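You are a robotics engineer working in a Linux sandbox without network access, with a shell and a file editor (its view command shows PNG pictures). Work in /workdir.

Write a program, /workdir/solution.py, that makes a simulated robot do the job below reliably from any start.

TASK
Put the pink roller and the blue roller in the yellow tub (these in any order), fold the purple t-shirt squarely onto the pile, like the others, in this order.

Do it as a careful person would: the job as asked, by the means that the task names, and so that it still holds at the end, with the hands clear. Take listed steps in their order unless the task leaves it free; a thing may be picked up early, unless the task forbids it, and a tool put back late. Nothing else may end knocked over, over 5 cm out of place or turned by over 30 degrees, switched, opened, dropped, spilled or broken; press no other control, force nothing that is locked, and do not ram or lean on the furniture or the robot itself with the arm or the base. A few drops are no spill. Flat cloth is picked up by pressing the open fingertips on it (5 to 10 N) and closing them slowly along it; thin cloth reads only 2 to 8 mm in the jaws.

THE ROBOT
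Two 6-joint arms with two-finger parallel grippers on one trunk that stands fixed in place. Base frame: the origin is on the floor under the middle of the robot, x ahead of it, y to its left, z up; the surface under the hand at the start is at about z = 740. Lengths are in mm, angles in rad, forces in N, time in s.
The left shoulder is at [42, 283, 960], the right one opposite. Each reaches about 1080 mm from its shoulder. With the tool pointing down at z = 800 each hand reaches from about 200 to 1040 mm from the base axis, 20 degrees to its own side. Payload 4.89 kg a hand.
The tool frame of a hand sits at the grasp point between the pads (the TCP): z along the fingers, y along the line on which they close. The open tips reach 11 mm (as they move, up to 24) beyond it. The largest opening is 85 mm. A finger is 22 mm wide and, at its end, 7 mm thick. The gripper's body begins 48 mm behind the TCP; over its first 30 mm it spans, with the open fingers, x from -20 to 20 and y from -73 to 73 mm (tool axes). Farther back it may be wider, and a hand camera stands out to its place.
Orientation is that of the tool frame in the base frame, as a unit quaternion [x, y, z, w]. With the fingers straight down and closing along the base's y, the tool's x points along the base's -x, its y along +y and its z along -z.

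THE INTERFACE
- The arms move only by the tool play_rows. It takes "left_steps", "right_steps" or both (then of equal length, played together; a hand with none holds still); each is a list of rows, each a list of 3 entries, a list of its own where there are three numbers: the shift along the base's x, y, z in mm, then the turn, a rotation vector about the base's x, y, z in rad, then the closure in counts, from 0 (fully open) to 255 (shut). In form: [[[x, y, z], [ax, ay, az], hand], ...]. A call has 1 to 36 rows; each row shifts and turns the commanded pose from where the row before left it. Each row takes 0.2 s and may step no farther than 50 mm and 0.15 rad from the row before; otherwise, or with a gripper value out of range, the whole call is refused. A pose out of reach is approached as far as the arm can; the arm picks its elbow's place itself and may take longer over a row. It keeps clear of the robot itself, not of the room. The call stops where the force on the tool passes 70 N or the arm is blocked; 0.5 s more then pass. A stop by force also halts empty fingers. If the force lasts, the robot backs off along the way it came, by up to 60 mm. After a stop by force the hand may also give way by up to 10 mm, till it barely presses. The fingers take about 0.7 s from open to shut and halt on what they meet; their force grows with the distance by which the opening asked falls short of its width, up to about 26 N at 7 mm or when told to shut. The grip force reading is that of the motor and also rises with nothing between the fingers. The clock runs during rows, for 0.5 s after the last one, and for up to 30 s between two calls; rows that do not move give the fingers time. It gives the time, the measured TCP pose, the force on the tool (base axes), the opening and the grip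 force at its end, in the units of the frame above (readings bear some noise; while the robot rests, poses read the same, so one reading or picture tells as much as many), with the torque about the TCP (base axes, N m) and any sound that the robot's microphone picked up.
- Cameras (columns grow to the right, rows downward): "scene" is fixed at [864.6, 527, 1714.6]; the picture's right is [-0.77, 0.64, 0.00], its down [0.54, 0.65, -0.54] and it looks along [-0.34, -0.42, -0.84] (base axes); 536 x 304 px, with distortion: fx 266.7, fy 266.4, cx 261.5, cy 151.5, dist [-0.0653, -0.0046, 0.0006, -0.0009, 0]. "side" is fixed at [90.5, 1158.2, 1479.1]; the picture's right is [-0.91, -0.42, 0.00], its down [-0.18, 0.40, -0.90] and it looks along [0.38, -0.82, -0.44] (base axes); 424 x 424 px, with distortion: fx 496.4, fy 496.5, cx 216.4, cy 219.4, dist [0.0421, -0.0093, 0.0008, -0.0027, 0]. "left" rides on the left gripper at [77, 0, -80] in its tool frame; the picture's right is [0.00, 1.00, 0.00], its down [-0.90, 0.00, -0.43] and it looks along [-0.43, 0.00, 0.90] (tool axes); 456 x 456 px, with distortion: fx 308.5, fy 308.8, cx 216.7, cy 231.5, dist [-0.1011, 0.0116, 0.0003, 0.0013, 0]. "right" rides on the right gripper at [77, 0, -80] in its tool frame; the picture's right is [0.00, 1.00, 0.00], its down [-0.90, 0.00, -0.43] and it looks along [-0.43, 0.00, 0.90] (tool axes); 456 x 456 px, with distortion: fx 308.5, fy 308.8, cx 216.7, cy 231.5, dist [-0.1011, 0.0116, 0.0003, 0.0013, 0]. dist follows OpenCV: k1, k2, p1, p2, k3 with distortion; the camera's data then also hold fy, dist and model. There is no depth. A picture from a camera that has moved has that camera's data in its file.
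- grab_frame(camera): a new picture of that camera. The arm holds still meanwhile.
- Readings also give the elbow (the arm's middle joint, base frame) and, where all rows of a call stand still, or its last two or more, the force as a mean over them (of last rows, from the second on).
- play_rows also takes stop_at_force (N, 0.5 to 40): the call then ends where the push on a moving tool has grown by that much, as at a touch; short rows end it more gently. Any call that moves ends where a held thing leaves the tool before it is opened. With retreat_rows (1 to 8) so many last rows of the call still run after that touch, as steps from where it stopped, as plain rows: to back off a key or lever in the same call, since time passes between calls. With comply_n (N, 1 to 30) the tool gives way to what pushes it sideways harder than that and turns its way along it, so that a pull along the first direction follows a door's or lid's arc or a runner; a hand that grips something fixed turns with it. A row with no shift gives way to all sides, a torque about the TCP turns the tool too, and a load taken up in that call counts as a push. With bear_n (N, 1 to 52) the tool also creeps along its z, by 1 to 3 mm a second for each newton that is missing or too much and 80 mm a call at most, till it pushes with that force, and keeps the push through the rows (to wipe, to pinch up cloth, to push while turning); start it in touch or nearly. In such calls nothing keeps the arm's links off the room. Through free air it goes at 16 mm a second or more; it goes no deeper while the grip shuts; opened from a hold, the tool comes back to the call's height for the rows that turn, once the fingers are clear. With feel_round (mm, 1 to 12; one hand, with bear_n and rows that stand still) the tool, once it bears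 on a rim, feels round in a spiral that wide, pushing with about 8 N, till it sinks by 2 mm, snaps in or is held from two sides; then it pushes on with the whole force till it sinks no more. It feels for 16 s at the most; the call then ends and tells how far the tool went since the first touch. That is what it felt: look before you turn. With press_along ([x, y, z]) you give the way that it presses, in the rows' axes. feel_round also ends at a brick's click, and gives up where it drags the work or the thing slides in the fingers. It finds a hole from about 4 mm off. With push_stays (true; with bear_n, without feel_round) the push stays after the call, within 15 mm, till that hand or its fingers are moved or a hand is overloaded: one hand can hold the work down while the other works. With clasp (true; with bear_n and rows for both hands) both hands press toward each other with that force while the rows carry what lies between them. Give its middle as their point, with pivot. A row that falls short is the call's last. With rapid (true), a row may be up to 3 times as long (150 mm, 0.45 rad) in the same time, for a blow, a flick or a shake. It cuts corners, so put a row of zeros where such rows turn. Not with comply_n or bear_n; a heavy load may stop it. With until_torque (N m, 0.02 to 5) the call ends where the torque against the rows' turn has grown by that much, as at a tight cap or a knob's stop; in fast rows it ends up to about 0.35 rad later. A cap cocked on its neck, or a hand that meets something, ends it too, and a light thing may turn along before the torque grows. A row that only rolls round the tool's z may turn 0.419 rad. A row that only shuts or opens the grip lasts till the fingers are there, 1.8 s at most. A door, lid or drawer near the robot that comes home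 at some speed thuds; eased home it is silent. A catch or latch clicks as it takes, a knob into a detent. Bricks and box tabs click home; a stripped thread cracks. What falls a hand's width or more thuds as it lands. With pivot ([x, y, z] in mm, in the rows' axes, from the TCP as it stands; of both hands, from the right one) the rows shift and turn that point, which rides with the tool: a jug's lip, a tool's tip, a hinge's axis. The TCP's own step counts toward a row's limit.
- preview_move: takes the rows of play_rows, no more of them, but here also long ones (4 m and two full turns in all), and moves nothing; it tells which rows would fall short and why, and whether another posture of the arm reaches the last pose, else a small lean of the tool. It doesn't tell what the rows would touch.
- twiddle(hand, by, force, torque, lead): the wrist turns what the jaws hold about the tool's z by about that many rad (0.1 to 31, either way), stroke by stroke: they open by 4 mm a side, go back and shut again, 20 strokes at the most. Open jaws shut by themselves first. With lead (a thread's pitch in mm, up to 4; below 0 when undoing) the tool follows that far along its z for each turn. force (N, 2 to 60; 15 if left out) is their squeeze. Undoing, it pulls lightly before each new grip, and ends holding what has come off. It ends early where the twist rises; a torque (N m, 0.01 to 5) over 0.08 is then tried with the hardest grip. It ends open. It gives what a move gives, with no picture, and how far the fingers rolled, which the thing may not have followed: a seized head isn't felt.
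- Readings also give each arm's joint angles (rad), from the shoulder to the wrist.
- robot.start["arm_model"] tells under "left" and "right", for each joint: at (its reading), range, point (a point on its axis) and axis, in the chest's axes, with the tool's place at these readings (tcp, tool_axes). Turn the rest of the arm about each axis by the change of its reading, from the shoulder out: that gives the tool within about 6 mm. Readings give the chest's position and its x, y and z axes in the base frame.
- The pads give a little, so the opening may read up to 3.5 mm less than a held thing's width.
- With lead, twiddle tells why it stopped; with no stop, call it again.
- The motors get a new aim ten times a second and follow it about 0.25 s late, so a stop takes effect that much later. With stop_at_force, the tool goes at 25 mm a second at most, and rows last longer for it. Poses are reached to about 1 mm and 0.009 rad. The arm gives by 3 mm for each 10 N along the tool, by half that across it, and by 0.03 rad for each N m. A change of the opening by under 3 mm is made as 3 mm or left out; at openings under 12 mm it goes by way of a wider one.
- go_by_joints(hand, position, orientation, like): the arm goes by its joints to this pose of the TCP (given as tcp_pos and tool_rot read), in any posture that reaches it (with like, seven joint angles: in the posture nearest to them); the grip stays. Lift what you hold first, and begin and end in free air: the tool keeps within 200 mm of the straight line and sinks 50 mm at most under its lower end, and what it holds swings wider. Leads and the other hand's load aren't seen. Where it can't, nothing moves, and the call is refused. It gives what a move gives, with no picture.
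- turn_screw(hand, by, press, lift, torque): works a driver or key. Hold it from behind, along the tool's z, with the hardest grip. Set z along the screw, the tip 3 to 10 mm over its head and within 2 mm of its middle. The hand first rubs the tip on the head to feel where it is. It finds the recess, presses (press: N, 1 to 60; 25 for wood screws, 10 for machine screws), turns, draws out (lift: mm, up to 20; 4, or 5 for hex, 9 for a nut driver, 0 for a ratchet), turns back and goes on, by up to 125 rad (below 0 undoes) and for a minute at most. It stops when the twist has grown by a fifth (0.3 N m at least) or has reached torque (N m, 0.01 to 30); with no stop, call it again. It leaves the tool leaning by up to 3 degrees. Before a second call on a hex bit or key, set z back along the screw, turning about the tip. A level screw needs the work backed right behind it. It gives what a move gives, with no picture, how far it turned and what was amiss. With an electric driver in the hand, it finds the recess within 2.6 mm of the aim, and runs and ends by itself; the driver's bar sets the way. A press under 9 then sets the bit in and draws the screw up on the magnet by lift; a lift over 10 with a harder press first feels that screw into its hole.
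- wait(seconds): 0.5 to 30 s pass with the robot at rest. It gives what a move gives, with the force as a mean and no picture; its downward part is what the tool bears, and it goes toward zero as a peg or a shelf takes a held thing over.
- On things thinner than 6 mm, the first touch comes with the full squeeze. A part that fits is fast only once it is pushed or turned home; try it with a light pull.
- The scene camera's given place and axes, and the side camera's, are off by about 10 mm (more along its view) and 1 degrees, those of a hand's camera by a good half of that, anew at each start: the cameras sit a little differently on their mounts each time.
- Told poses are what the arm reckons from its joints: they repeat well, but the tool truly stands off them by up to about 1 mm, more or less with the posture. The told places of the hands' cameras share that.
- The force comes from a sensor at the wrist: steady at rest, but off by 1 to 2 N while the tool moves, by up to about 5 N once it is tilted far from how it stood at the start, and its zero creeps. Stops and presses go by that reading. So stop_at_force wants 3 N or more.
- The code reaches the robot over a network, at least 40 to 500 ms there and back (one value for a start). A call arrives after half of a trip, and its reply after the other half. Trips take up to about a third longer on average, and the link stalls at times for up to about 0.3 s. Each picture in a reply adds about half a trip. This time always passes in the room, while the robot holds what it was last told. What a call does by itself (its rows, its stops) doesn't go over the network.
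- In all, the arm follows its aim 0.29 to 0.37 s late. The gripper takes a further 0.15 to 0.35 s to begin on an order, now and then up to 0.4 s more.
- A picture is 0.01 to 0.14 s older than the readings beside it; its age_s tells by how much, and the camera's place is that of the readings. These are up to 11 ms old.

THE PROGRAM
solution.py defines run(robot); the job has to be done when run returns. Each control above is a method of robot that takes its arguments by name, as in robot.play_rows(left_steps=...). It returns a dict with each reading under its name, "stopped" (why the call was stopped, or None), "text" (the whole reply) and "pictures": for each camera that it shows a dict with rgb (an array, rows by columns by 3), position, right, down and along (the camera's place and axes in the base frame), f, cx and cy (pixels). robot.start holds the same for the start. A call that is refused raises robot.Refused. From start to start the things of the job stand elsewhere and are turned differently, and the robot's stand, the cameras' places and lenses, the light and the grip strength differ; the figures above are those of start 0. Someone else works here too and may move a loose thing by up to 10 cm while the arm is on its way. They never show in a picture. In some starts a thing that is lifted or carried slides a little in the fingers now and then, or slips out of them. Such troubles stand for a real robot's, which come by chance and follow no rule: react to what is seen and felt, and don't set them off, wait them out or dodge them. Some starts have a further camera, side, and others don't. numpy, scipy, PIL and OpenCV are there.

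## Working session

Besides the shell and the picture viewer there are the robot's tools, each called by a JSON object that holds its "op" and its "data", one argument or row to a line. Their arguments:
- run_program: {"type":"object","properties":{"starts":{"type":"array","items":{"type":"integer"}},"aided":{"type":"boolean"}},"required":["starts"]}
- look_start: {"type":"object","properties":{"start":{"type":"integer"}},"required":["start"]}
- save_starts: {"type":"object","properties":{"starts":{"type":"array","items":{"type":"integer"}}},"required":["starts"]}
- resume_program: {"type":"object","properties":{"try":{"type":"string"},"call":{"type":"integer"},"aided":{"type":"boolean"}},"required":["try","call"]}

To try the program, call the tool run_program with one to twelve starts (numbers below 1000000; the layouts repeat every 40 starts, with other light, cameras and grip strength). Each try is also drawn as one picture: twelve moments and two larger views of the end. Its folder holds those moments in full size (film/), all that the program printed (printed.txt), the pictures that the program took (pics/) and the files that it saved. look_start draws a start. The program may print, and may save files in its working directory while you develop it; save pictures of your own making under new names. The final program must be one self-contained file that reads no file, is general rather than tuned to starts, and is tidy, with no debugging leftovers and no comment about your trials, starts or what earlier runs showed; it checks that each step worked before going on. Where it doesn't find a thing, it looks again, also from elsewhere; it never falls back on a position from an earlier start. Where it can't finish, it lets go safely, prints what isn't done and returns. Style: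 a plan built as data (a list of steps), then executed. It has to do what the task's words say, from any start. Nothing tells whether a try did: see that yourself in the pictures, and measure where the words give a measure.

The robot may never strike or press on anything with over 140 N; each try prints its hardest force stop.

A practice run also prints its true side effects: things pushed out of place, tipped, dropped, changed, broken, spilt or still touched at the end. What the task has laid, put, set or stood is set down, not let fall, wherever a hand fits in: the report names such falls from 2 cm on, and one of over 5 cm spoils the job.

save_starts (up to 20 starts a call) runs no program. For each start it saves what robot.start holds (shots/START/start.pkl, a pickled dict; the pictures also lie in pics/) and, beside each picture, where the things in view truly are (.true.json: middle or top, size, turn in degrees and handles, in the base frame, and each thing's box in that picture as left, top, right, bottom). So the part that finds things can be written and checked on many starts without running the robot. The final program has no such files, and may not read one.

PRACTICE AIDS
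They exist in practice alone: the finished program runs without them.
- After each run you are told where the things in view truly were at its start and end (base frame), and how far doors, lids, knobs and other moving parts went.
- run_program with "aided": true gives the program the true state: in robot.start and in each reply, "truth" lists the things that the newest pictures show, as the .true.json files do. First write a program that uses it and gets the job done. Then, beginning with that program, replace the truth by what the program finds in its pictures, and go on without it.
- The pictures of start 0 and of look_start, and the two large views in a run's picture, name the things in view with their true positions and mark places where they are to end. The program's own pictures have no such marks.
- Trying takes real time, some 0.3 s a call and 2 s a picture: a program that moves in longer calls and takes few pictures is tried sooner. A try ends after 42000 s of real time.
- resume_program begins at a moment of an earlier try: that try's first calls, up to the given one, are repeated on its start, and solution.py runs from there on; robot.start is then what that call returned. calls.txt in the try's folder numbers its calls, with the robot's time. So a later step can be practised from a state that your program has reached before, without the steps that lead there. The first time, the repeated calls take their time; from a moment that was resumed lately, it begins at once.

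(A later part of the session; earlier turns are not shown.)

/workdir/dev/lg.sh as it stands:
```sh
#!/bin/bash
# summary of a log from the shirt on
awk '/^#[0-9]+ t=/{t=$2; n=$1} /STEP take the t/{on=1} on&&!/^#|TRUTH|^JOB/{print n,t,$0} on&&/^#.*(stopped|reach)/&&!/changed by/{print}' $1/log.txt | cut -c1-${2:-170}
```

{"op": "run_program", "data": {
  "starts": [120,122,123,125,128,129,130,133,138,139,142,145],
  "aided": true
}}

```text
start 120: the program ran to its end; ended at 623 s after 345 calls; force stops 0; side effects: pyjama pile was pushed out of place; picture: runs/024_start120/film.png
truly, at the start (base frame, mm): pink roller middle [541.0, -127.0, 756.0], turned 36.0 degrees; roller tub top [494.0, -425.0, 744.0], turned -94.0 degrees; blue roller middle [603.0, -268.0, 756.0], turned -167.0 degrees; purple pyjama t-shirt middle [746.0, 463.0, 770.0], its own corners (two of the hem, then the upper outer ends) [[837.0, 398.0, 746.0], [680.0, 378.0, 746.0], [722.0, 406.0, 759.0], [823.0, 492.0, 745.0]], the middle of its top edge [670.0, 484.0, 745.0], 22% lying open; white laundry basket middle [745.0, 444.0, 770.0], turned -2.0 degrees; yellow tub middle [494.0, -425.0, 765.0], turned -94.0 degrees; folded pink t-shirt middle [778.0, -481.0, 771.0], turned -89.0 degrees; folded green t-shirt middle [787.0, -476.0, 750.0], turned -91.0 degrees
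truly, at the end (base frame, mm): pink roller middle [494.0, -398.0, 761.0], turned 87.0 degrees; roller tub top [494.0, -425.0, 744.0], turned -94.0 degrees; blue roller middle [493.0, -450.0, 761.0], turned 87.0 degrees; purple pyjama t-shirt middle [773.0, -332.0, 793.0], its own corners (two of the hem, then the upper outer ends) [[889.0, -296.0, 790.0], [905.0, -421.0, 779.0], [763.0, -334.0, 786.0], [789.0, -287.0, 786.0]], the middle of its top edge [873.0, -349.0, 793.0], 32% lying open; yellow tub middle [494.0, -425.0, 765.0], turned -94.0 degrees; folded pink t-shirt middle [781.0, -320.0, 771.0], turned -91.0 degrees; folded green t-shirt middle [786.0, -337.0, 750.0], turned -91.0 degrees
lay the t-shirt on the pile: the shirt is not folded squarely
take the t-shirt out: the move ended early: out of reach
take the t-shirt out: the move ended early: out of reach
take the t-shirt out: the move ended early: out of reach
take the t-shirt out: the move ended early: out of reach
take the t-shirt out: the move ended early: out of reach
take the t-shirt out: the move ended early: out of reach
take the t-shirt out: the move ended early: out of reach
take the t-shirt out: the move ended early: out of reach
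take the t-shirt out: the move ended early: out of reach
take the t-shirt out: the move ended early: out of reach
take the t-shirt out: the move ended early: out of reach
take the t-shirt out: the move ended early: out of reach
take the t-shirt out: the move ended early: out of reach
take the t-shirt out: the move ended early: out of reach

start 122: the program ran to its end; ended at 623 s after 367 calls; force stops 0; side effects: pyjama pile was pushed out of place; picture: runs/024_start122/film.png
truly, at the start (base frame, mm): pink roller middle [628.0, -197.0, 756.0], turned 160.0 degrees; roller tub top [536.0, -416.0, 744.0], turned -91.0 degrees; blue roller middle [567.0, -205.0, 756.0], turned 21.0 degrees; purple pyjama t-shirt middle [767.0, 433.0, 770.0], its own corners (two of the hem, then the upper outer ends) [[863.0, 374.0, 746.0], [707.0, 344.0, 746.0], [748.0, 374.0, 759.0], [842.0, 466.0, 745.0]], the middle of its top edge [691.0, 449.0, 745.0], 22% lying open; yellow tub middle [536.0, -416.0, 765.0], turned -91.0 degrees; white laundry basket middle [768.0, 414.0, 770.0], turned 2.0 degrees
truly, at the end (base frame, mm): pink roller middle [530.0, -390.0, 761.0], turned -90.0 degrees; roller tub top [536.0, -416.0, 744.0], turned -91.0 degrees; blue roller middle [528.0, -440.0, 761.0], turned 89.0 degrees; purple pyjama t-shirt middle [778.0, -333.0, 793.0], its own corners (two of the hem, then the upper outer ends) [[879.0, -317.0, 791.0], [890.0, -434.0, 778.0], [821.0, -367.0, 786.0], [816.0, -314.0, 794.0]], the middle of its top edge [878.0, -358.0, 789.0], 31% lying open; yellow tub middle [536.0, -416.0, 765.0], turned -91.0 degrees; folded pink t-shirt middle [781.0, -319.0, 771.0], turned -92.0 degrees; folded green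 t-shirt middle [786.0, -337.0, 750.0], turned -91.0 degrees
lay the t-shirt on the pile: the shirt is not folded squarely
take the t-shirt out: the move ended early: out of reach
take the t-shirt out: the move ended early: out of reach
take the t-shirt out: the move ended early: out of reach
take the t-shirt out: the move ended early: out of reach
take the t-shirt out: the move ended early: out of reach
take the t-shirt out: the move ended early: out of reach
take the t-shirt out: the move ended early: out of reach
take the t-shirt out: the move ended early: out of reach
take the t-shirt out: the move ended early: out of reach
take the t-shirt out: the move ended early: out of reach
take the t-shirt out: the move ended early: out of reach
take the t-shirt out: the move ended early: out of reach
take the t-shirt out: the move ended early: out of reach
take the t-shirt out: the move ended early: out of reach
take the t-shirt out: the move ended early: out of reach
take the t-shirt out: the move ended early: out of reach
take the t-shirt out: the move ended early: out of reach
take the t-shirt out: the move ended early: out of reach

start 123: the program ran to its end; ended at 408 s after 223 calls; force stops 0; side effects: none; picture: runs/024_start123/film.png
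truly, at the start (base frame, mm): pink roller middle [458.0, -119.0, 756.0], turned -16.0 degrees; roller tub top [417.0, -435.0, 744.0], turned -129.0 degrees; blue roller middle [539.0, -253.0, 756.0], turned 13.0 degrees; purple pyjama t-shirt middle [688.0, 423.0, 770.0], its own corners (two of the hem, then the upper outer ends) [[790.0, 379.0, 746.0], [641.0, 326.0, 746.0], [676.0, 362.0, 759.0], [757.0, 467.0, 745.0]], the middle of its top edge [609.0, 428.0, 745.0], 22% lying open; white laundry basket middle [691.0, 404.0, 770.0], turned 10.0 degrees; folded pink t-shirt middle [678.0, -481.0, 771.0], turned -89.0 degrees; folded green t-shirt middle [686.0, -476.0, 750.0], turned -91.0 degrees; yellow tub middle [417.0, -435.0, 765.0], turned -129.0 degrees; white globe bulb middle [618.0, 664.0, 777.0], turned 90.0 degrees; white globe bulb middle [538.0, 664.0, 777.0], turned 90.0 degrees; white globe bulb middle [698.0, 664.0, 777.0], turned 90.0 degrees
truly, at the end (base frame, mm): pink roller middle [428.0, -411.0, 760.0], turned -126.0 degrees; roller tub top [417.0, -435.0, 744.0], turned -129.0 degrees; blue roller middle [398.0, -456.0, 761.0], turned -129.0 degrees; purple pyjama t-shirt middle [675.0, -484.0, 794.0], its own corners (two of the hem, then the upper outer ends) [[791.0, -459.0, 795.0], [785.0, -546.0, 793.0], [699.0, -517.0, 786.0], [695.0, -483.0, 796.0]], the middle of its top edge [784.0, -485.0, 793.0], 29% lying open; yellow tub middle [417.0, -435.0, 765.0], turned -129.0 degrees; folded pink t-shirt middle [679.0, -480.0, 771.0], turned -90.0 degrees; white globe bulb middle [538.0, 664.0, 777.0], turned 90.0 degrees; white laundry basket middle [691.0, 404.0, 770.0], turned 10.0 degrees; folded green t-shirt middle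 [684.0, -483.0, 750.0], turned -91.0 degrees

start 125: the program ran to its end; ended at 370 s after 209 calls; force stops 0; side effects: none; picture: runs/024_start125/film.png
truly, at the start (base frame, mm): pink roller middle [723.0, -193.0, 756.0], turned 6.0 degrees; roller tub top [612.0, -398.0, 744.0], turned -108.0 degrees; blue roller middle [660.0, -159.0, 756.0], turned -2.0 degrees; purple pyjama t-shirt middle [849.0, 434.0, 770.0], its own corners (two of the hem, then the upper outer ends) [[932.0, 359.0, 746.0], [774.0, 357.0, 746.0], [819.0, 380.0, 759.0], [929.0, 454.0, 745.0]], the middle of its top edge [777.0, 463.0, 745.0], 22% lying open; yellow tub middle [612.0, -398.0, 765.0], turned -108.0 degrees
truly, at the end (base frame, mm): pink roller middle [615.0, -377.0, 760.0], turned -106.0 degrees; roller tub top [612.0, -398.0, 744.0], turned -108.0 degrees; blue roller middle [599.0, -425.0, 760.0], turned -108.0 degrees; purple pyjama t-shirt middle [881.0, -477.0, 796.0], its own corners (two of the hem, then the upper outer ends) [[988.0, -465.0, 786.0], [987.0, -530.0, 785.0], [912.0, -435.0, 810.0], [880.0, -404.0, 799.0]], the middle of its top edge [992.0, -465.0, 797.0], 27% lying open; yellow tub middle [612.0, -398.0, 765.0], turned -108.0 degrees; white globe bulb middle [738.0, 664.0, 777.0], turned 90.0 degrees; white laundry basket middle [847.0, 415.0, 770.0], turned -8.0 degrees; folded pink t-shirt middle [877.0, -480.0, 771.0], turned -91.0 degrees

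start 128: the program ran to its end; ended at 362 s after 223 calls; force stops 0; side effects: none; picture: runs/024_start128/film.png
truly, at the start (base frame, mm): pink roller middle [541.0, -248.0, 756.0], turned -160.0 degrees; roller tub top [433.0, -483.0, 744.0], turned -94.0 degrees; blue roller middle [469.0, -238.0, 756.0], turned 157.0 degrees; purple pyjama t-shirt middle [690.0, 317.0, 770.0], its own corners (two of the hem, then the upper outer ends) [[772.0, 241.0, 746.0], [613.0, 242.0, 746.0], [659.0, 264.0, 759.0], [770.0, 336.0, 745.0]], the middle of its top edge [618.0, 348.0, 745.0], 22% lying open; white laundry basket middle [687.0, 299.0, 770.0], turned -9.0 degrees; white globe bulb middle [538.0, 564.0, 777.0], turned 90.0 degrees; white globe bulb middle [698.0, 564.0, 777.0], turned 90.0 degrees; yellow tub middle [433.0, -483.0, 765.0], turned -94.0 degrees; grey bulb tray middle [618.0, 597.0, 751.0], turned -90.0 degrees
truly, at the end (base frame, mm): pink roller middle [429.0, -457.0, 760.0], turned -91.0 degrees; roller tub top [433.0, -483.0, 744.0], turned -94.0 degrees; blue roller middle [425.0, -506.0, 761.0], turned 87.0 degrees; purple pyjama t-shirt middle [678.0, -581.0, 794.0], its own corners (two of the hem, then the upper outer ends) [[787.0, -565.0, 790.0], [791.0, -643.0, 790.0], [710.0, -588.0, 786.0], [674.0, -541.0, 787.0]], the middle of its top edge [784.0, -577.0, 789.0], 29% lying open; yellow tub middle [433.0, -483.0, 765.0], turned -94.0 degrees; white globe bulb middle [538.0, 564.0, 777.0], turned 90.0 degrees; folded pink t-shirt middle [675.0, -579.0, 771.0], turned -90.0 degrees; white laundry basket middle [687.0, 299.0, 770.0], turned -9.0 degrees; folded green t-shirt middle [681.0, -583.0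, 750.0], turned -91.0 degrees; grey bulb tray middle [618.0, 597.0, 751.0], turned -90.0 degrees

start 129: the program ran to its end; ended at 622 s after 422 calls; force stops 0; side effects: pyjama pile was pushed out of place; picture: runs/024_start129/film.png
truly, at the start (base frame, mm): pink roller middle [604.0, -128.0, 756.0], turned 29.0 degrees; roller tub top [523.0, -425.0, 744.0], turned -82.0 degrees; blue roller middle [594.0, -214.0, 756.0], turned -171.0 degrees; purple pyjama t-shirt middle [806.0, 440.0, 770.0], its own corners (two of the hem, then the upper outer ends) [[902.0, 382.0, 746.0], [747.0, 350.0, 746.0], [787.0, 381.0, 759.0], [881.0, 475.0, 745.0]], the middle of its top edge [730.0, 455.0, 745.0], 22% lying open; yellow tub middle [523.0, -425.0, 765.0], turned -82.0 degrees; folded pink t-shirt middle [778.0, -481.0, 771.0], turned -89.0 degrees; folded green t-shirt middle [786.0, -476.0, 750.0], turned -91.0 degrees; white laundry basket middle [807.0, 421.0, 770.0], turned 2.0 degrees; white globe bulb middle [638.0, 664.0, 777.0], turned 90.0 degrees
truly, at the end (base frame, mm): pink roller middle [527.0, -479.0, 761.0], turned -83.0 degrees; roller tub top [523.0, -426.0, 744.0], turned -82.0 degrees; blue roller middle [518.0, -404.0, 761.0], turned -82.0 degrees; purple pyjama t-shirt middle [774.0, -326.0, 793.0], its own corners (two of the hem, then the upper outer ends) [[902.0, -281.0, 789.0], [887.0, -416.0, 793.0], [793.0, -314.0, 786.0], [787.0, -253.0, 793.0]], the middle of its top edge [879.0, -329.0, 794.0], 30% lying open; yellow tub middle [523.0, -426.0, 765.0], turned -82.0 degrees; folded pink t-shirt middle [782.0, -321.0, 771.0], turned -92.0 degrees; folded green t-shirt middle [787.0, -338.0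, 750.0], turned -91.0 degrees
lay the t-shirt on the pile: the shirt is not folded squarely
take the t-shirt out: the move ended early: out of reach
take the t-shirt out: the move ended early: out of reach
take the t-shirt out: the move ended early: out of reach
take the t-shirt out: the move ended early: out of reach
take the t-shirt out: the move ended early: out of reach
take the t-shirt out: the move ended early: out of reach
take the t-shirt out: the move ended early: out of reach
take the t-shirt out: the move ended early: out of reach
take the t-shirt out: the move ended early: out of reach
take the t-shirt out: the move ended early: out of reach
take the t-shirt out: the move ended early: out of reach
take the t-shirt out: the move ended early: out of reach
take the t-shirt out: the move ended early: out of reach
take the t-shirt out: the move ended early: out of reach
take the t-shirt out: the move ended early: out of reach
take the t-shirt out: the move ended early: out of reach
take the t-shirt out: the move ended early: out of reach
take the t-shirt out: the move ended early: out of reach
take the t-shirt out: the move ended early: out of reach
take the t-shirt out: the move ended early: out of reach
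take the t-shirt out: the move ended early: out of reach
take the t-shirt out: the move ended early: out of reach
take the t-shirt out: the move ended early: out of reach
take the t-shirt out: the move ended early: out of reach
take the t-shirt out: the move ended early: out of reach
take the t-shirt out: the move ended early: out of reach
take the t-shirt out: the move ended early: out of reach
take the t-shirt out: the move ended early: out of reach
take the t-shirt out: the move ended early: out of reach
take the t-shirt out: the move ended early: out of reach

start 130: the program ran to its end; ended at 400 s after 243 calls; force stops 0; side effects: none; picture: runs/024_start130/film.png
truly, at the start (base frame, mm): pink roller middle [716.0, -168.0, 756.0], turned 166.0 degrees; roller tub top [679.0, -394.0, 744.0], turned -116.0 degrees; blue roller middle [728.0, -250.0, 756.0], turned 0.0 degrees; purple pyjama t-shirt middle [905.0, 416.0, 770.0], its own corners (two of the hem, then the upper outer ends) [[998.0, 354.0, 746.0], [842.0, 329.0, 746.0], [883.0, 358.0, 759.0], [981.0, 447.0, 745.0]], the middle of its top edge [829.0, 434.0, 745.0], 22% lying open; yellow tub middle [679.0, -394.0, 765.0], turned -116.0 degrees; white laundry basket middle [905.0, 397.0, 770.0], turned 0.0 degrees; white globe bulb middle [788.0, 614.0, 777.0], turned 90.0 degrees; folded pink t-shirt middle [928.0, -530.0, 771.0], turned -89.0 degrees; white globe bulb middle [868.0, 614.0, 777.0], turned 90.0 degrees; folded green t-shirt middle [937.0, -526.0, 750.0], turned -91.0 degrees
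truly, at the end (base frame, mm): pink roller middle [689.0, -370.0, 761.0], turned 64.0 degrees; roller tub top [679.0, -394.0, 744.0], turned -116.0 degrees; blue roller middle [664.0, -422.0, 761.0], turned -117.0 degrees; purple pyjama t-shirt middle [930.0, -534.0, 794.0], its own corners (two of the hem, then the upper outer ends) [[1041.0, -520.0, 798.0], [1046.0, -589.0, 795.0], [975.0, -504.0, 798.0], [921.0, -478.0, 797.0]], the middle of its top edge [1037.0, -529.0, 800.0], 27% lying open; yellow tub middle [679.0, -394.0, 765.0], turned -116.0 degrees; white globe bulb middle [788.0, 614.0, 777.0], turned 90.0 degrees; white globe bulb middle [788.0, 680.0, 777.0], turned 90.0 degrees; white globe bulb middle [868.0, 614.0, 777.0], turned 90.0 degrees

start 133: the program ran to its end; ended at 566 s after 283 calls; force stops 0; side effects: none; picture: runs/024_start133/film.png
truly, at the start (base frame, mm): pink roller middle [654.0, -121.0, 756.0], turned -163.0 degrees; roller tub top [530.0, -423.0, 744.0], turned -116.0 degrees; blue roller middle [648.0, -247.0, 756.0], turned 164.0 degrees; purple pyjama t-shirt middle [766.0, 428.0, 770.0], its own corners (two of the hem, then the upper outer ends) [[846.0, 350.0, 746.0], [687.0, 355.0, 746.0], [734.0, 376.0, 759.0], [846.0, 445.0, 745.0]], the middle of its top edge [695.0, 461.0, 745.0], 22% lying open; yellow tub middle [530.0, -423.0, 765.0], turned -116.0 degrees; white laundry basket middle [762.0, 410.0, 770.0], turned -11.0 degrees; folded pink t-shirt middle [778.0, -481.0, 771.0], turned -89.0 degrees; folded green t-shirt middle [787.0, -476.0, 750.0], turned -91.0 degrees
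truly, at the end (base frame, mm): pink roller middle [544.0, -398.0, 761.0], turned 64.0 degrees; roller tub top [530.0, -423.0, 744.0], turned -116.0 degrees; blue roller middle [518.0, -443.0, 761.0], turned 64.0 degrees; purple pyjama t-shirt middle [782.0, -479.0, 795.0], its own corners (two of the hem, then the upper outer ends) [[904.0, -436.0, 776.0], [899.0, -540.0, 791.0], [784.0, -508.0, 786.0], [775.0, -388.0, 793.0]], the middle of its top edge [892.0, -467.0, 792.0], 28% lying open; yellow tub middle [530.0, -423.0, 765.0], turned -116.0 degrees; white globe bulb middle [638.0, 664.0, 777.0], turned 90.0 degrees; white laundry basket middle [762.0, 410.0, 770.0], turned -11.0 degrees; folded pink t-shirt middle [777.0, -479.0, 771.0], turned -90.0 degrees; folded green t-shirt middle [781.0, -483.0, 750.0], turned -91.0 degrees; white globe bulb middle [718.0, 664.0, 777.0], turned 90.0 degrees

start 138: the program ran to its end; ended at 621 s after 425 calls; force stops 0; side effects: pyjama pile was pushed out of place; picture: runs/024_start138/film.png
truly, at the start (base frame, mm): pink roller middle [353.0, -226.0, 756.0], turned -164.0 degrees; roller tub top [328.0, -555.0, 744.0], turned -100.0 degrees; blue roller middle [403.0, -344.0, 756.0], turned -145.0 degrees; purple pyjama t-shirt middle [599.0, 341.0, 770.0], its own corners (two of the hem, then the upper outer ends) [[686.0, 271.0, 746.0], [528.0, 260.0, 746.0], [572.0, 285.0, 759.0], [677.0, 365.0, 745.0]], the middle of its top edge [524.0, 366.0, 745.0], 22% lying open; white laundry basket middle [597.0, 322.0, 770.0], turned -5.0 degrees; folded pink t-shirt middle [578.0, -581.0, 771.0], turned -89.0 degrees; folded green t-shirt middle [586.0, -576.0, 750.0], turned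 -91.0 degrees
truly, at the end (base frame, mm): pink roller middle [327.0, -551.0, 760.0], turned -100.0 degrees; blue roller middle [327.0, -551.0, 792.0], turned 80.0 degrees; purple pyjama t-shirt middle [576.0, -384.0, 795.0], its own corners (two of the hem, then the upper outer ends) [[703.0, -345.0, 779.0], [699.0, -443.0, 797.0], [592.0, -414.0, 791.0], [573.0, -376.0, 807.0]], the middle of its top edge [686.0, -397.0, 798.0], 30% lying open; folded pink t-shirt middle [580.0, -387.0, 771.0], turned -91.0 degrees; folded green t-shirt middle [586.0, -396.0, 750.0], turned -91.0 degrees; yellow tub middle [328.0, -555.0, 765.0], turned -100.0 degrees
lay the t-shirt on the pile: the shirt is not folded squarely
take the t-shirt out: the move ended early: out of reach
take the t-shirt out: the move ended early: out of reach
take the t-shirt out: the move ended early: out of reach
take the t-shirt out: the move ended early: out of reach
take the t-shirt out: the move ended early: out of reach
take the t-shirt out: the move ended early: out of reach
take the t-shirt out: the move ended early: out of reach
take the t-shirt out: the move ended early: out of reach
take the t-shirt out: the move ended early: out of reach
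take the t-shirt out: the move ended early: out of reach
take the t-shirt out: the move ended early: out of reach
take the t-shirt out: the move ended early: out of reach
take the t-shirt out: the move ended early: out of reach
take the t-shirt out: the move ended early: out of reach
take the t-shirt out: the move ended early: out of reach
take the t-shirt out: the move ended early: out of reach
take the t-shirt out: the move ended early: out of reach
take the t-shirt out: the move ended early: out of reach
take the t-shirt out: the move ended early: out of reach
take the t-shirt out: the move ended early: out of reach
take the t-shirt out: the move ended early: out of reach

start 139: the program ran to its end; ended at 375 s after 228 calls; force stops 0; side effects: none; picture: runs/024_start139/film.png
truly, at the start (base frame, mm): pink roller middle [789.0, -246.0, 756.0], turned 28.0 degrees; roller tub top [686.0, -475.0, 744.0], turned -62.0 degrees; blue roller middle [713.0, -175.0, 756.0], turned 27.0 degrees; purple pyjama t-shirt middle [924.0, 385.0, 770.0], its own corners (two of the hem, then the upper outer ends) [[1019.0, 326.0, 746.0], [864.0, 296.0, 746.0], [905.0, 326.0, 759.0], [999.0, 418.0, 745.0]], the middle of its top edge [848.0, 401.0, 745.0], 22% lying open; yellow tub middle [686.0, -475.0, 765.0], turned -62.0 degrees
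truly, at the end (base frame, mm): pink roller middle [695.0, -499.0, 761.0], turned 116.0 degrees; roller tub top [686.0, -475.0, 744.0], turned -62.0 degrees; blue roller middle [673.0, -455.0, 761.0], turned -62.0 degrees; purple pyjama t-shirt middle [920.0, -531.0, 795.0], its own corners (two of the hem, then the upper outer ends) [[1026.0, -494.0, 795.0], [1043.0, -588.0, 791.0], [933.0, -520.0, 793.0], [913.0, -456.0, 790.0]], the middle of its top edge [1021.0, -535.0, 802.0], 29% lying open; yellow tub middle [686.0, -475.0, 765.0], turned -62.0 degrees; white globe bulb middle [788.0, 614.0, 777.0], turned 90.0 degrees; white globe bulb middle [788.0, 680.0, 777.0], turned 90.0 degrees; white globe bulb middle [868.0, 614.0, 777.0], turned 90.0 degrees

start 142: the program ran to its end; ended at 459 s after 266 calls; force stops 0; side effects: none; picture: runs/024_start142/film.png
truly, at the start (base frame, mm): pink roller middle [715.0, -127.0, 756.0], turned -25.0 degrees; roller tub top [616.0, -450.0, 744.0], turned -107.0 degrees; blue roller middle [756.0, -268.0, 756.0], turned -15.0 degrees; purple pyjama t-shirt middle [891.0, 430.0, 770.0], its own corners (two of the hem, then the upper outer ends) [[983.0, 366.0, 746.0], [826.0, 344.0, 746.0], [868.0, 373.0, 759.0], [967.0, 460.0, 745.0]], the middle of its top edge [815.0, 450.0, 745.0], 22% lying open; yellow tub middle [616.0, -450.0, 765.0], turned -107.0 degrees; folded pink t-shirt middle [878.0, -481.0, 771.0], turned -89.0 degrees; folded green t-shirt middle [886.0, -476.0, 750.0], turned -91.0 degrees; white laundry basket middle [891.0, 411.0, 770.0], turned -1.0 degrees
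truly, at the end (base frame, mm): pink roller middle [625.0, -423.0, 761.0], turned 74.0 degrees; roller tub top [616.0, -450.0, 744.0], turned -107.0 degrees; blue roller middle [610.0, -476.0, 761.0], turned 74.0 degrees; purple pyjama t-shirt middle [872.0, -486.0, 793.0], its own corners (two of the hem, then the upper outer ends) [[996.0, -454.0, 800.0], [972.0, -533.0, 793.0], [885.0, -484.0, 794.0], [863.0, -400.0, 792.0]], the middle of its top edge [983.0, -479.0, 802.0], 30% lying open; yellow tub middle [616.0, -450.0, 765.0], turned -107.0 degrees; folded pink t-shirt middle [878.0, -482.0, 771.0], turned -92.0 degrees

start 145: the program ran to its end; ended at 639 s after 316 calls; force stops 0; side effects: none; picture: runs/024_start145/film.png
truly, at the start (base frame, mm): pink roller middle [676.0, -145.0, 756.0], turned 9.0 degrees; roller tub top [623.0, -406.0, 744.0], turned -90.0 degrees; blue roller middle [595.0, -77.0, 756.0], turned 160.0 degrees; purple pyjama t-shirt middle [830.0, 509.0, 770.0], its own corners (two of the hem, then the upper outer ends) [[927.0, 454.0, 746.0], [773.0, 419.0, 746.0], [813.0, 450.0, 759.0], [904.0, 546.0, 745.0]], the middle of its top edge [753.0, 523.0, 745.0], 21% lying open; white laundry basket middle [832.0, 491.0, 770.0], turned 4.0 degrees; yellow tub middle [623.0, -406.0, 765.0], turned -90.0 degrees; white globe bulb middle [688.0, 714.0, 777.0], turned 90.0 degrees; white globe bulb middle [768.0, 714.0, 777.0], turned 90.0 degrees; folded pink t-shirt middle [828.0, -431.0, 771.0], turned -89.0 degrees; white globe bulb middle [848.0, 714.0, 777.0], turned 90.0 degrees; folded green t-shirt middle [836.0, -426.0, 750.0], turned -91.0 degrees
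truly, at the end (base frame, mm): pink roller middle [618.0, -361.0, 761.0], turned 90.0 degrees; roller tub top [623.0, -406.0, 744.0], turned -90.0 degrees; blue roller middle [618.0, -430.0, 761.0], turned 90.0 degrees; purple pyjama t-shirt middle [696.0, -6.0, 746.0], its own corners (two of the hem, then the upper outer ends) [[487.0, -160.0, 767.0], [502.0, 152.0, 763.0], [769.0, 176.0, 741.0], [831.0, -189.0, 762.0]], the middle of its top edge [911.0, -7.0, 742.0], 82% lying open; yellow tub middle [623.0, -406.0, 765.0], turned -90.0 degrees
lay the t-shirt on the pile: the shirt is not folded squarely
```

```bash
cd /workdir; for s in 120 122 123 125 128 129 130 133 138 139 142 145; do echo "== $s"; dev/lg.sh runs/024_start$s 150 | grep "STEP\|package\|on pile\|strip\|SETBACK\|CRASH\| pile " | grep -v "take the t-shirt out" | sed 's/Box(centre=//; s/STEP //' | head -24; done
```

```text
== 120
#73 t=149.8 spread the t-shirt out
#105 t=215.4 fold its right side in
#168 t=322.8 fold its left side in
#197 t=370.1 fold it in half
#203 t=378.4 strip ([660 -7.12] 0.0465 [239 108])
#217 t=402.5 package ([663 -8.5] 0.197 [120 118]) 0.9
#217 t=402.5 slide the pile within reach of both hands
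#220 t=406.8 pile ([776 -484] -0.00645 [113 101])
#225 t=421.4 pile ([779 -328] -0.0435 [113 106])
#225 t=421.4 lay the t-shirt on the pile
#232 t=430.4 package ([663 -8.85] 0.192 [121 117]) 0.9
#241 t=457.4 package ([782 -331] -0.0384 [119 123]) 0.909
#241 t=457.4 SETBACK lay the t-shirt on the pile the shirt is not folded squarely
#345 t=623.0 CRASH Traceback (most recent call last):
== 122
#73 t=137.7 spread the t-shirt out
#133 t=258.6 fold its right side in
#163 t=305.5 fold its left side in
#193 t=351.8 fold it in half
#199 t=358.2 strip ([669 6.3] 0.0768 [242 110])
#213 t=381.5 package ([639 0.319] 0.0363 [117 117]) 0.866
#213 t=381.5 slide the pile within reach of both hands
#216 t=385.0 pile ([775 -485] -0.00915 [115 103])
#221 t=398.8 pile ([778 -326] -0.0549 [115 108])
#221 t=398.8 lay the t-shirt on the pile
#228 t=407.5 package ([639 0.792] 0.0357 [117 117]) 0.872
#237 t=432.0 package ([782 -334] -0.0831 [117 129]) 0.905
#237 t=432.0 SETBACK lay the t-shirt on the pile the shirt is not folded squarely
#367 t=622.7 CRASH Traceback (most recent call last):
== 123
#73 t=138.4 spread the t-shirt out
#106 t=210.1 fold its right side in
#135 t=255.4 fold its left side in
#164 t=304.3 fold it in half
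#170 t=310.5 strip ([548 12] 0.0725 [242 109])
#184 t=334.1 package ([670 16] 0.0122 [119 112]) 0.925
#184 t=334.1 slide the pile within reach of both hands
#187 t=338.8 pile ([677 -483] -0.00855 [114 102])
#192 t=352.2 pile ([679 -359] -0.0386 [114 106])
#192 t=352.2 lay the t-shirt on the pile
#199 t=359.5 package ([670 16] 0.0123 [119 111]) 0.925
#208 t=384.4 package ([683 -351] -0.0617 [120 116]) 0.921
#208 t=384.4 on pile [1.19 5.63] -0.0231 8.46
#208 t=384.4 slide the pile back
#210 t=386.1 pile ([679 -354] -0.0492 [117 113])
#216 t=401.3 pile ([678 -482] -0.0416 [117 113])
#216 t=401.3 check the rollers and take the hands clear
== 125
#74 t=147.9 spread the t-shirt out
#91 t=180.9 fold its right side in
#121 t=223.0 fold its left side in
#150 t=265.3 fold it in half
#156 t=272.0 strip ([728 25] 0.0697 [243 102])
#170 t=294.7 package ([635 10] 0.0416 [114 106]) 0.909
#170 t=294.7 slide the pile within reach of both hands
#173 t=299.2 pile ([875 -486] -0.00826 [114 103])
#178 t=315.8 pile ([880 -199] -0.0196 [113 104])
#178 t=315.8 lay the t-shirt on the pile
#185 t=322.9 package ([635 9.2] 0.0213 [114 106]) 0.915
#194 t=346.2 package ([892 -199] -0.0185 [118 113]) 0.919
#194 t=346.2 on pile [9.08 -1.74] 0.00111 9.24
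#194 t=346.2 slide the pile back
#196 t=347.9 pile ([886 -198] -0.00904 [118 109])
#202 t=363.2 pile ([881 -485] 0.000373 [117 108])
#202 t=363.2 check the rollers and take the hands clear
== 128
#73 t=127.7 spread the t-shirt out
#106 t=190.0 fold its right side in
#135 t=228.9 fold its left side in
#164 t=270.0 fold it in half
#170 t=275.7 strip ([566 -54] -0.0238 [241 103])
#184 t=296.4 package ([687 -58] -0.0812 [119 106]) 0.897
#184 t=296.4 slide the pile within reach of both hands
#187 t=299.4 pile ([679 -583] -0.00829 [115 103])
#192 t=312.9 pile ([681 -389] -0.0491 [115 105])
#192 t=312.9 lay the t-shirt on the pile
#199 t=319.8 package ([686 -58] -0.0812 [118 106]) 0.905
#208 t=342.5 package ([689 -387] -0.0357 [119 114]) 0.938
#208 t=342.5 on pile [5.05 -0.291] 0.0134 6.6
#208 t=342.5 slide the pile back
#210 t=343.8 pile ([687 -384] -0.0423 [118 112])
#216 t=357.4 pile ([682 -580] -0.0187 [118 110])
#216 t=357.4 check the rollers and take the hands clear
== 129
#73 t=127.5 spread the t-shirt out
#105 t=185.0 fold its right side in
#135 t=225.3 fold its left side in
#164 t=267.5 fold it in half
#170 t=272.7 strip ([671 -8.45] 0.05 [240 110])
#184 t=293.6 package ([636 -5.85] 0.0935 [117 113]) 0.904
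#184 t=293.6 slide the pile within reach of both hands
#187 t=296.8 pile ([777 -486] -0.00492 [114 102])
#192 t=310.0 pile ([781 -329] -0.0522 [115 107])
#192 t=310.0 lay the t-shirt on the pile
#199 t=317.7 package ([636 -6.07] 0.088 [117 113]) 0.904
#208 t=340.9 package ([784 -323] -0.0624 [122 120]) 0.907
#208 t=340.9 SETBACK lay the t-shirt on the pile the shirt is not folded squarely
#422 t=621.7 CRASH Traceback (most recent call last):
== 130
#73 t=123.4 spread the t-shirt out
#106 t=185.1 fold its right side in
#136 t=225.7 fold its left side in
#167 t=266.9 fold it in half
#173 t=270.4 strip ([779 -3.57] -0.0164 [240 103])
#187 t=291.5 package ([675 -4.31] -0.0634 [113 106]) 0.962
#187 t=291.5 slide the pile within reach of both hands
#190 t=294.6 pile ([923 -535] -0.0112 [112 102])
#195 t=311.3 pile ([933 -128] -0.16 [110 102])
#200 t=323.4 pile ([925 -74] -0.0842 [110 102])
#200 t=323.4 lay the t-shirt on the pile
#207 t=328.9 package ([675 -4.65] -0.0666 [113 106]) 0.96
#216 t=350.8 package ([932 -80] -0.0574 [122 111]) 0.9
#216 t=350.8 on pile [3.26 -8.17] 0.0268 11
#216 t=350.8 slide the pile back
#218 t=352.1 pile ([929 -76] -0.0934 [113 107])
#224 t=365.5 pile ([932 -160] -0.042 [114 107])
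#230 t=379.1 pile ([931 -215] -0.0401 [115 107])
#236 t=394.5 pile ([928 -537] -0.00632 [115 106])
#236 t=394.5 check the rollers and take the hands clear
== 133
#73 t=157.2 spread the t-shirt out
#132 t=289.6 fold its right side in
#172 t=359.8 fold its left side in
#224 t=451.7 fold it in half
#230 t=458.8 strip ([675 13] -0.0215 [238 100])
#244 t=484.4 package ([643 18] -0.0132 [115 107]) 0.934
#244 t=484.4 slide the pile within reach of both hands
#247 t=488.8 pile ([777 -483] -0.0056 [114 102])
#252 t=503.9 pile ([782 -325] -0.0525 [114 106])
#252 t=503.9 lay the t-shirt on the pile
#259 t=513.7 package ([643 14] -0.05 [116 107]) 0.927
#268 t=540.4 package ([793 -321] -0.0233 [120 116]) 0.902
#268 t=540.4 on pile [8.31 2.09] 0.0292 12
#268 t=540.4 slide the pile back
#270 t=542.4 pile ([789 -319] -0.0447 [116 113])
#276 t=558.2 pile ([783 -480] -0.0126 [116 110])
#276 t=558.2 check the rollers and take the hands clear
== 138
#75 t=126.7 spread the t-shirt out
#136 t=246.3 fold its right side in
#166 t=285.9 fold its left side in
#228 t=372.7 fold it in half
#234 t=377.5 strip ([454 -2.58] -0.00606 [241 99])
#248 t=397.4 package ([584 12] 0.0689 [119 113]) 0.906
#248 t=397.4 slide the pile within reach of both hands
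#251 t=400.4 pile ([576 -584] -0.00603 [113 101])
#256 t=414.1 pile ([577 -389] -0.0426 [113 101])
#256 t=414.1 lay the t-shirt on the pile
#263 t=420.3 package ([586 10] 0.0555 [120 114]) 0.895
#272 t=442.8 package ([585 -382] -0.0666 [122 120]) 0.885
#272 t=442.8 SETBACK lay the t-shirt on the pile the shirt is not folded squarely
#425 t=621.3 CRASH Traceback (most recent call last):
== 139
#73 t=127.6 spread the t-shirt out
#105 t=182.5 fold its right side in
#135 t=226.6 fold its left side in
#163 t=265.4 fold it in half
#169 t=269.0 strip ([779 1.89] -0.0248 [241 104])
#183 t=290.4 package ([682 5] 0 [117 105]) 0.943
#183 t=290.4 slide the pile within reach of both hands
#186 t=293.5 pile ([923 -533] -0.0108 [112 102])
#191 t=309.3 pile ([924 -115] 0.0079 [110 102])
#191 t=309.3 lay the t-shirt on the pile
#198 t=315.4 package ([683 5] 0 [116 105]) 0.953
#207 t=337.4 package ([929 -121] 0.0317 [120 116]) 0.903
#207 t=337.4 on pile [1.75 -8.59] 0.0238 11
#207 t=337.4 slide the pile back
#209 t=338.6 pile ([925 -118] 0.0037 [111 113])
#215 t=352.4 pile ([926 -203] 0.00836 [112 113])
#221 t=370.1 pile ([923 -538] 0.00144 [114 113])
#221 t=370.1 check the rollers and take the hands clear
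== 142
#74 t=141.2 spread the t-shirt out
#105 t=205.4 fold its right side in
#178 t=313.5 fold its left side in
#207 t=355.8 fold it in half
#213 t=360.6 strip ([732 -12] -0.026 [244 112])
#227 t=385.5 package ([634 -12] -0.0333 [116 116]) 0.941
#227 t=385.5 slide the pile within reach of both hands
#230 t=389.1 pile ([875 -482] -0.0137 [112 101])
#235 t=404.2 pile ([880 -191] -0.0484 [111 105])
#235 t=404.2 lay the t-shirt on the pile
#242 t=410.5 package ([634 -12] -0.0422 [115 117]) 0.946
#251 t=435.0 package ([885 -185] 0 [116 117]) 0.934
#251 t=435.0 on pile [2.14 4.31] 0.0484 10
#251 t=435.0 slide the pile back
#253 t=437.4 pile ([881 -185] -0.0274 [113 116])
#259 t=452.6 pile ([877 -483] -0.0261 [113 113])
#259 t=452.6 check the rollers and take the hands clear
== 145
#74 t=151.0 spread the t-shirt out
#107 t=220.8 fold its right side in
#136 t=267.0 fold its left side in
#198 t=369.7 fold it in half
#204 t=377.5 strip ([717 9.94] 0.111 [240 108])
#218 t=401.9 package ([641 -3.68] 0.037 [116 115]) 0.873
#218 t=401.9 slide the pile within reach of both hands
#221 t=406.0 pile ([827 -434] -0.0111 [115 103])
#226 t=420.7 pile ([833 -265] -0.0571 [115 109])
#226 t=420.7 lay the t-shirt on the pile
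#233 t=428.9 package ([641 -4.66] 0.0357 [116 114]) 0.878
#242 t=454.2 package ([842 -270] -0.0605 [120 122]) 0.903
#242 t=454.2 SETBACK lay the t-shirt on the pile the shirt is not folded squarely
#257 t=490.3 pile ([832 -266] -0.0543 [115 109])
#263 t=506.6 pile ([832 -429] -0.0371 [115 103])
#286 t=570.4 spread the t-shirt out
#316 t=638.6 CRASH Traceback (most recent call last):
```

```bash
cd /workdir && cat dev/t31.py; cat src/dev_head.py
```

```text
exec(open('/workdir/dev/states.py').read())
ims=[]
for a in sys.argv[1:]:
    d='runs/'+a; S=[s for s in states(d)]
    last=None
    for s in S:
        if s['step'].startswith(('fold','lay')) and not (last is not None and np.abs(last['truth']-s['truth']).max()<3):
            if s['kind']=='pile': ims.append(show(s,1.6,(260,240),s['truth'][:,:2].mean(0),53))
            else: ims.append(show(s,1.6,(260,240),(s['edge']+240,s['middle'])))
            last=s
tile(ims[:20],5)
import time as _time, builtins as _b, os as _os
np.set_printoptions(suppress=True,precision=1,linewidth=250)
def _f(x):
    if isinstance(x,(float,np.floating)): return '%.3g'%x if abs(x)<10 else '%.0f'%x
    if isinstance(x,np.ndarray): return '['+' '.join(_f(v) for v in x)+']'
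    if isinstance(x,dict): return '{'+' '.join(f'{k}:{_f(v)}' for k,v in x.items())+'}'
    if isinstance(x,(tuple,list)): return '('+' '.join(_f(v) for v in x)+')'
    return str(x)
def note(*a):
    s=' '.join(_f(x) for x in a)
    if _os.environ.get('NOTE'): _b.print(s); return
    with open('log.txt','a') as f: f.write(s+'\n')
class Spy:
    def __init__(s,r): s.r=r; s.start=r.start; s.Refused=r.Refused; s.n=0; s.t0=_time.time(); s.truth=None
    def __getattr__(s,name):
        def call(**kw):
            t=_time.time(); out=getattr(s.r,name)(**kw); s.n+=1
            if 'truth' in out: s.truth=out['truth']
            if name=='grab_frame':
                note(f'#{s.n} picture',kw['camera'])
                for t in (out.get('truth') or []):
                    if 'own_corners' in t: note('   TRUTH',t['name'][:6],t['own_corners'],'neck',t.get('neck'),'open',t.get('lies_open'))
            elif 't' in out:
                hs=[h for h in HANDS if h+'_steps' in kw]
                note(f"#{s.n} t={out['t']} rows={len(kw[hs[0]+'_steps']) if hs else 0} real={_time.time()-s.t0:.0f}",*[f"{h[0]}:{_f(np.round(out[h+'_tcp_pos']))} F{_f(np.array(out[h+'_ft_force']))} o={out[h+'_opening']}" for h in hs],{k:v for k,v in kw.items() if 'steps' not in k} or '',(out['stopped'] or '')[:70],*[l[:200] for l in out['text'].split('\n') if 'reach' in l])
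            return out
        return call
    def side(s):
        try: s.grab_frame(camera='side')
        except s.Refused: s.grab_frame(camera='scene')
```

```bash
cd /workdir && python3 dev/t31.py 024_start120 024_start122
```

```text
(no output)
```

View /workdir/v/a.png

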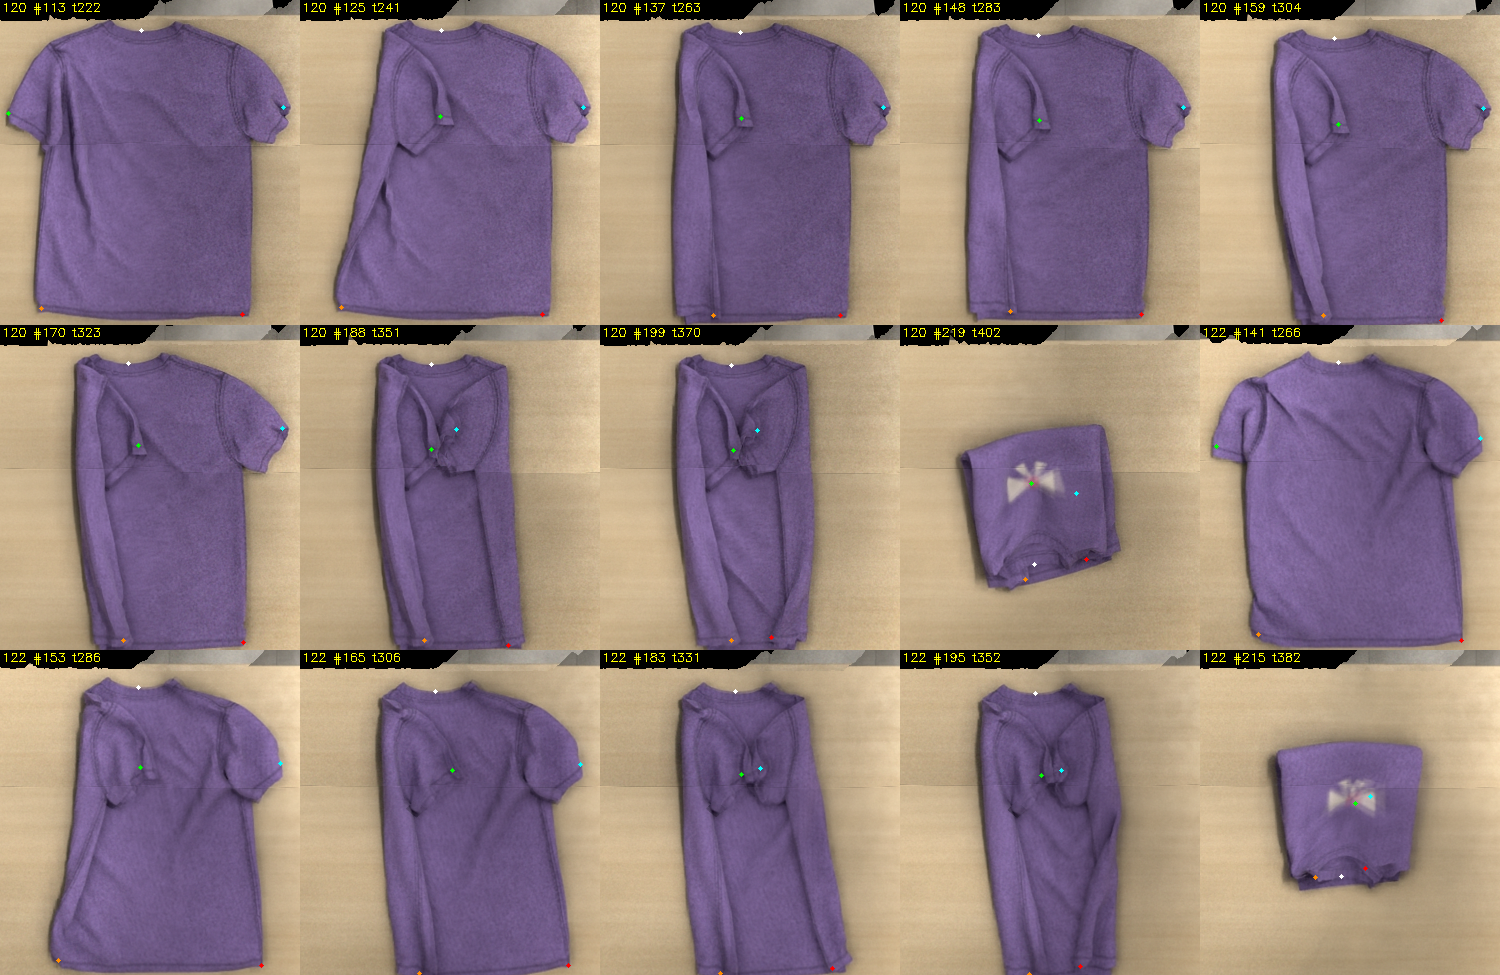

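```bash
cd /workdir && python3 dev/t31.py 024_start129 024_start125 024_start130
```

```text
(no output)
```

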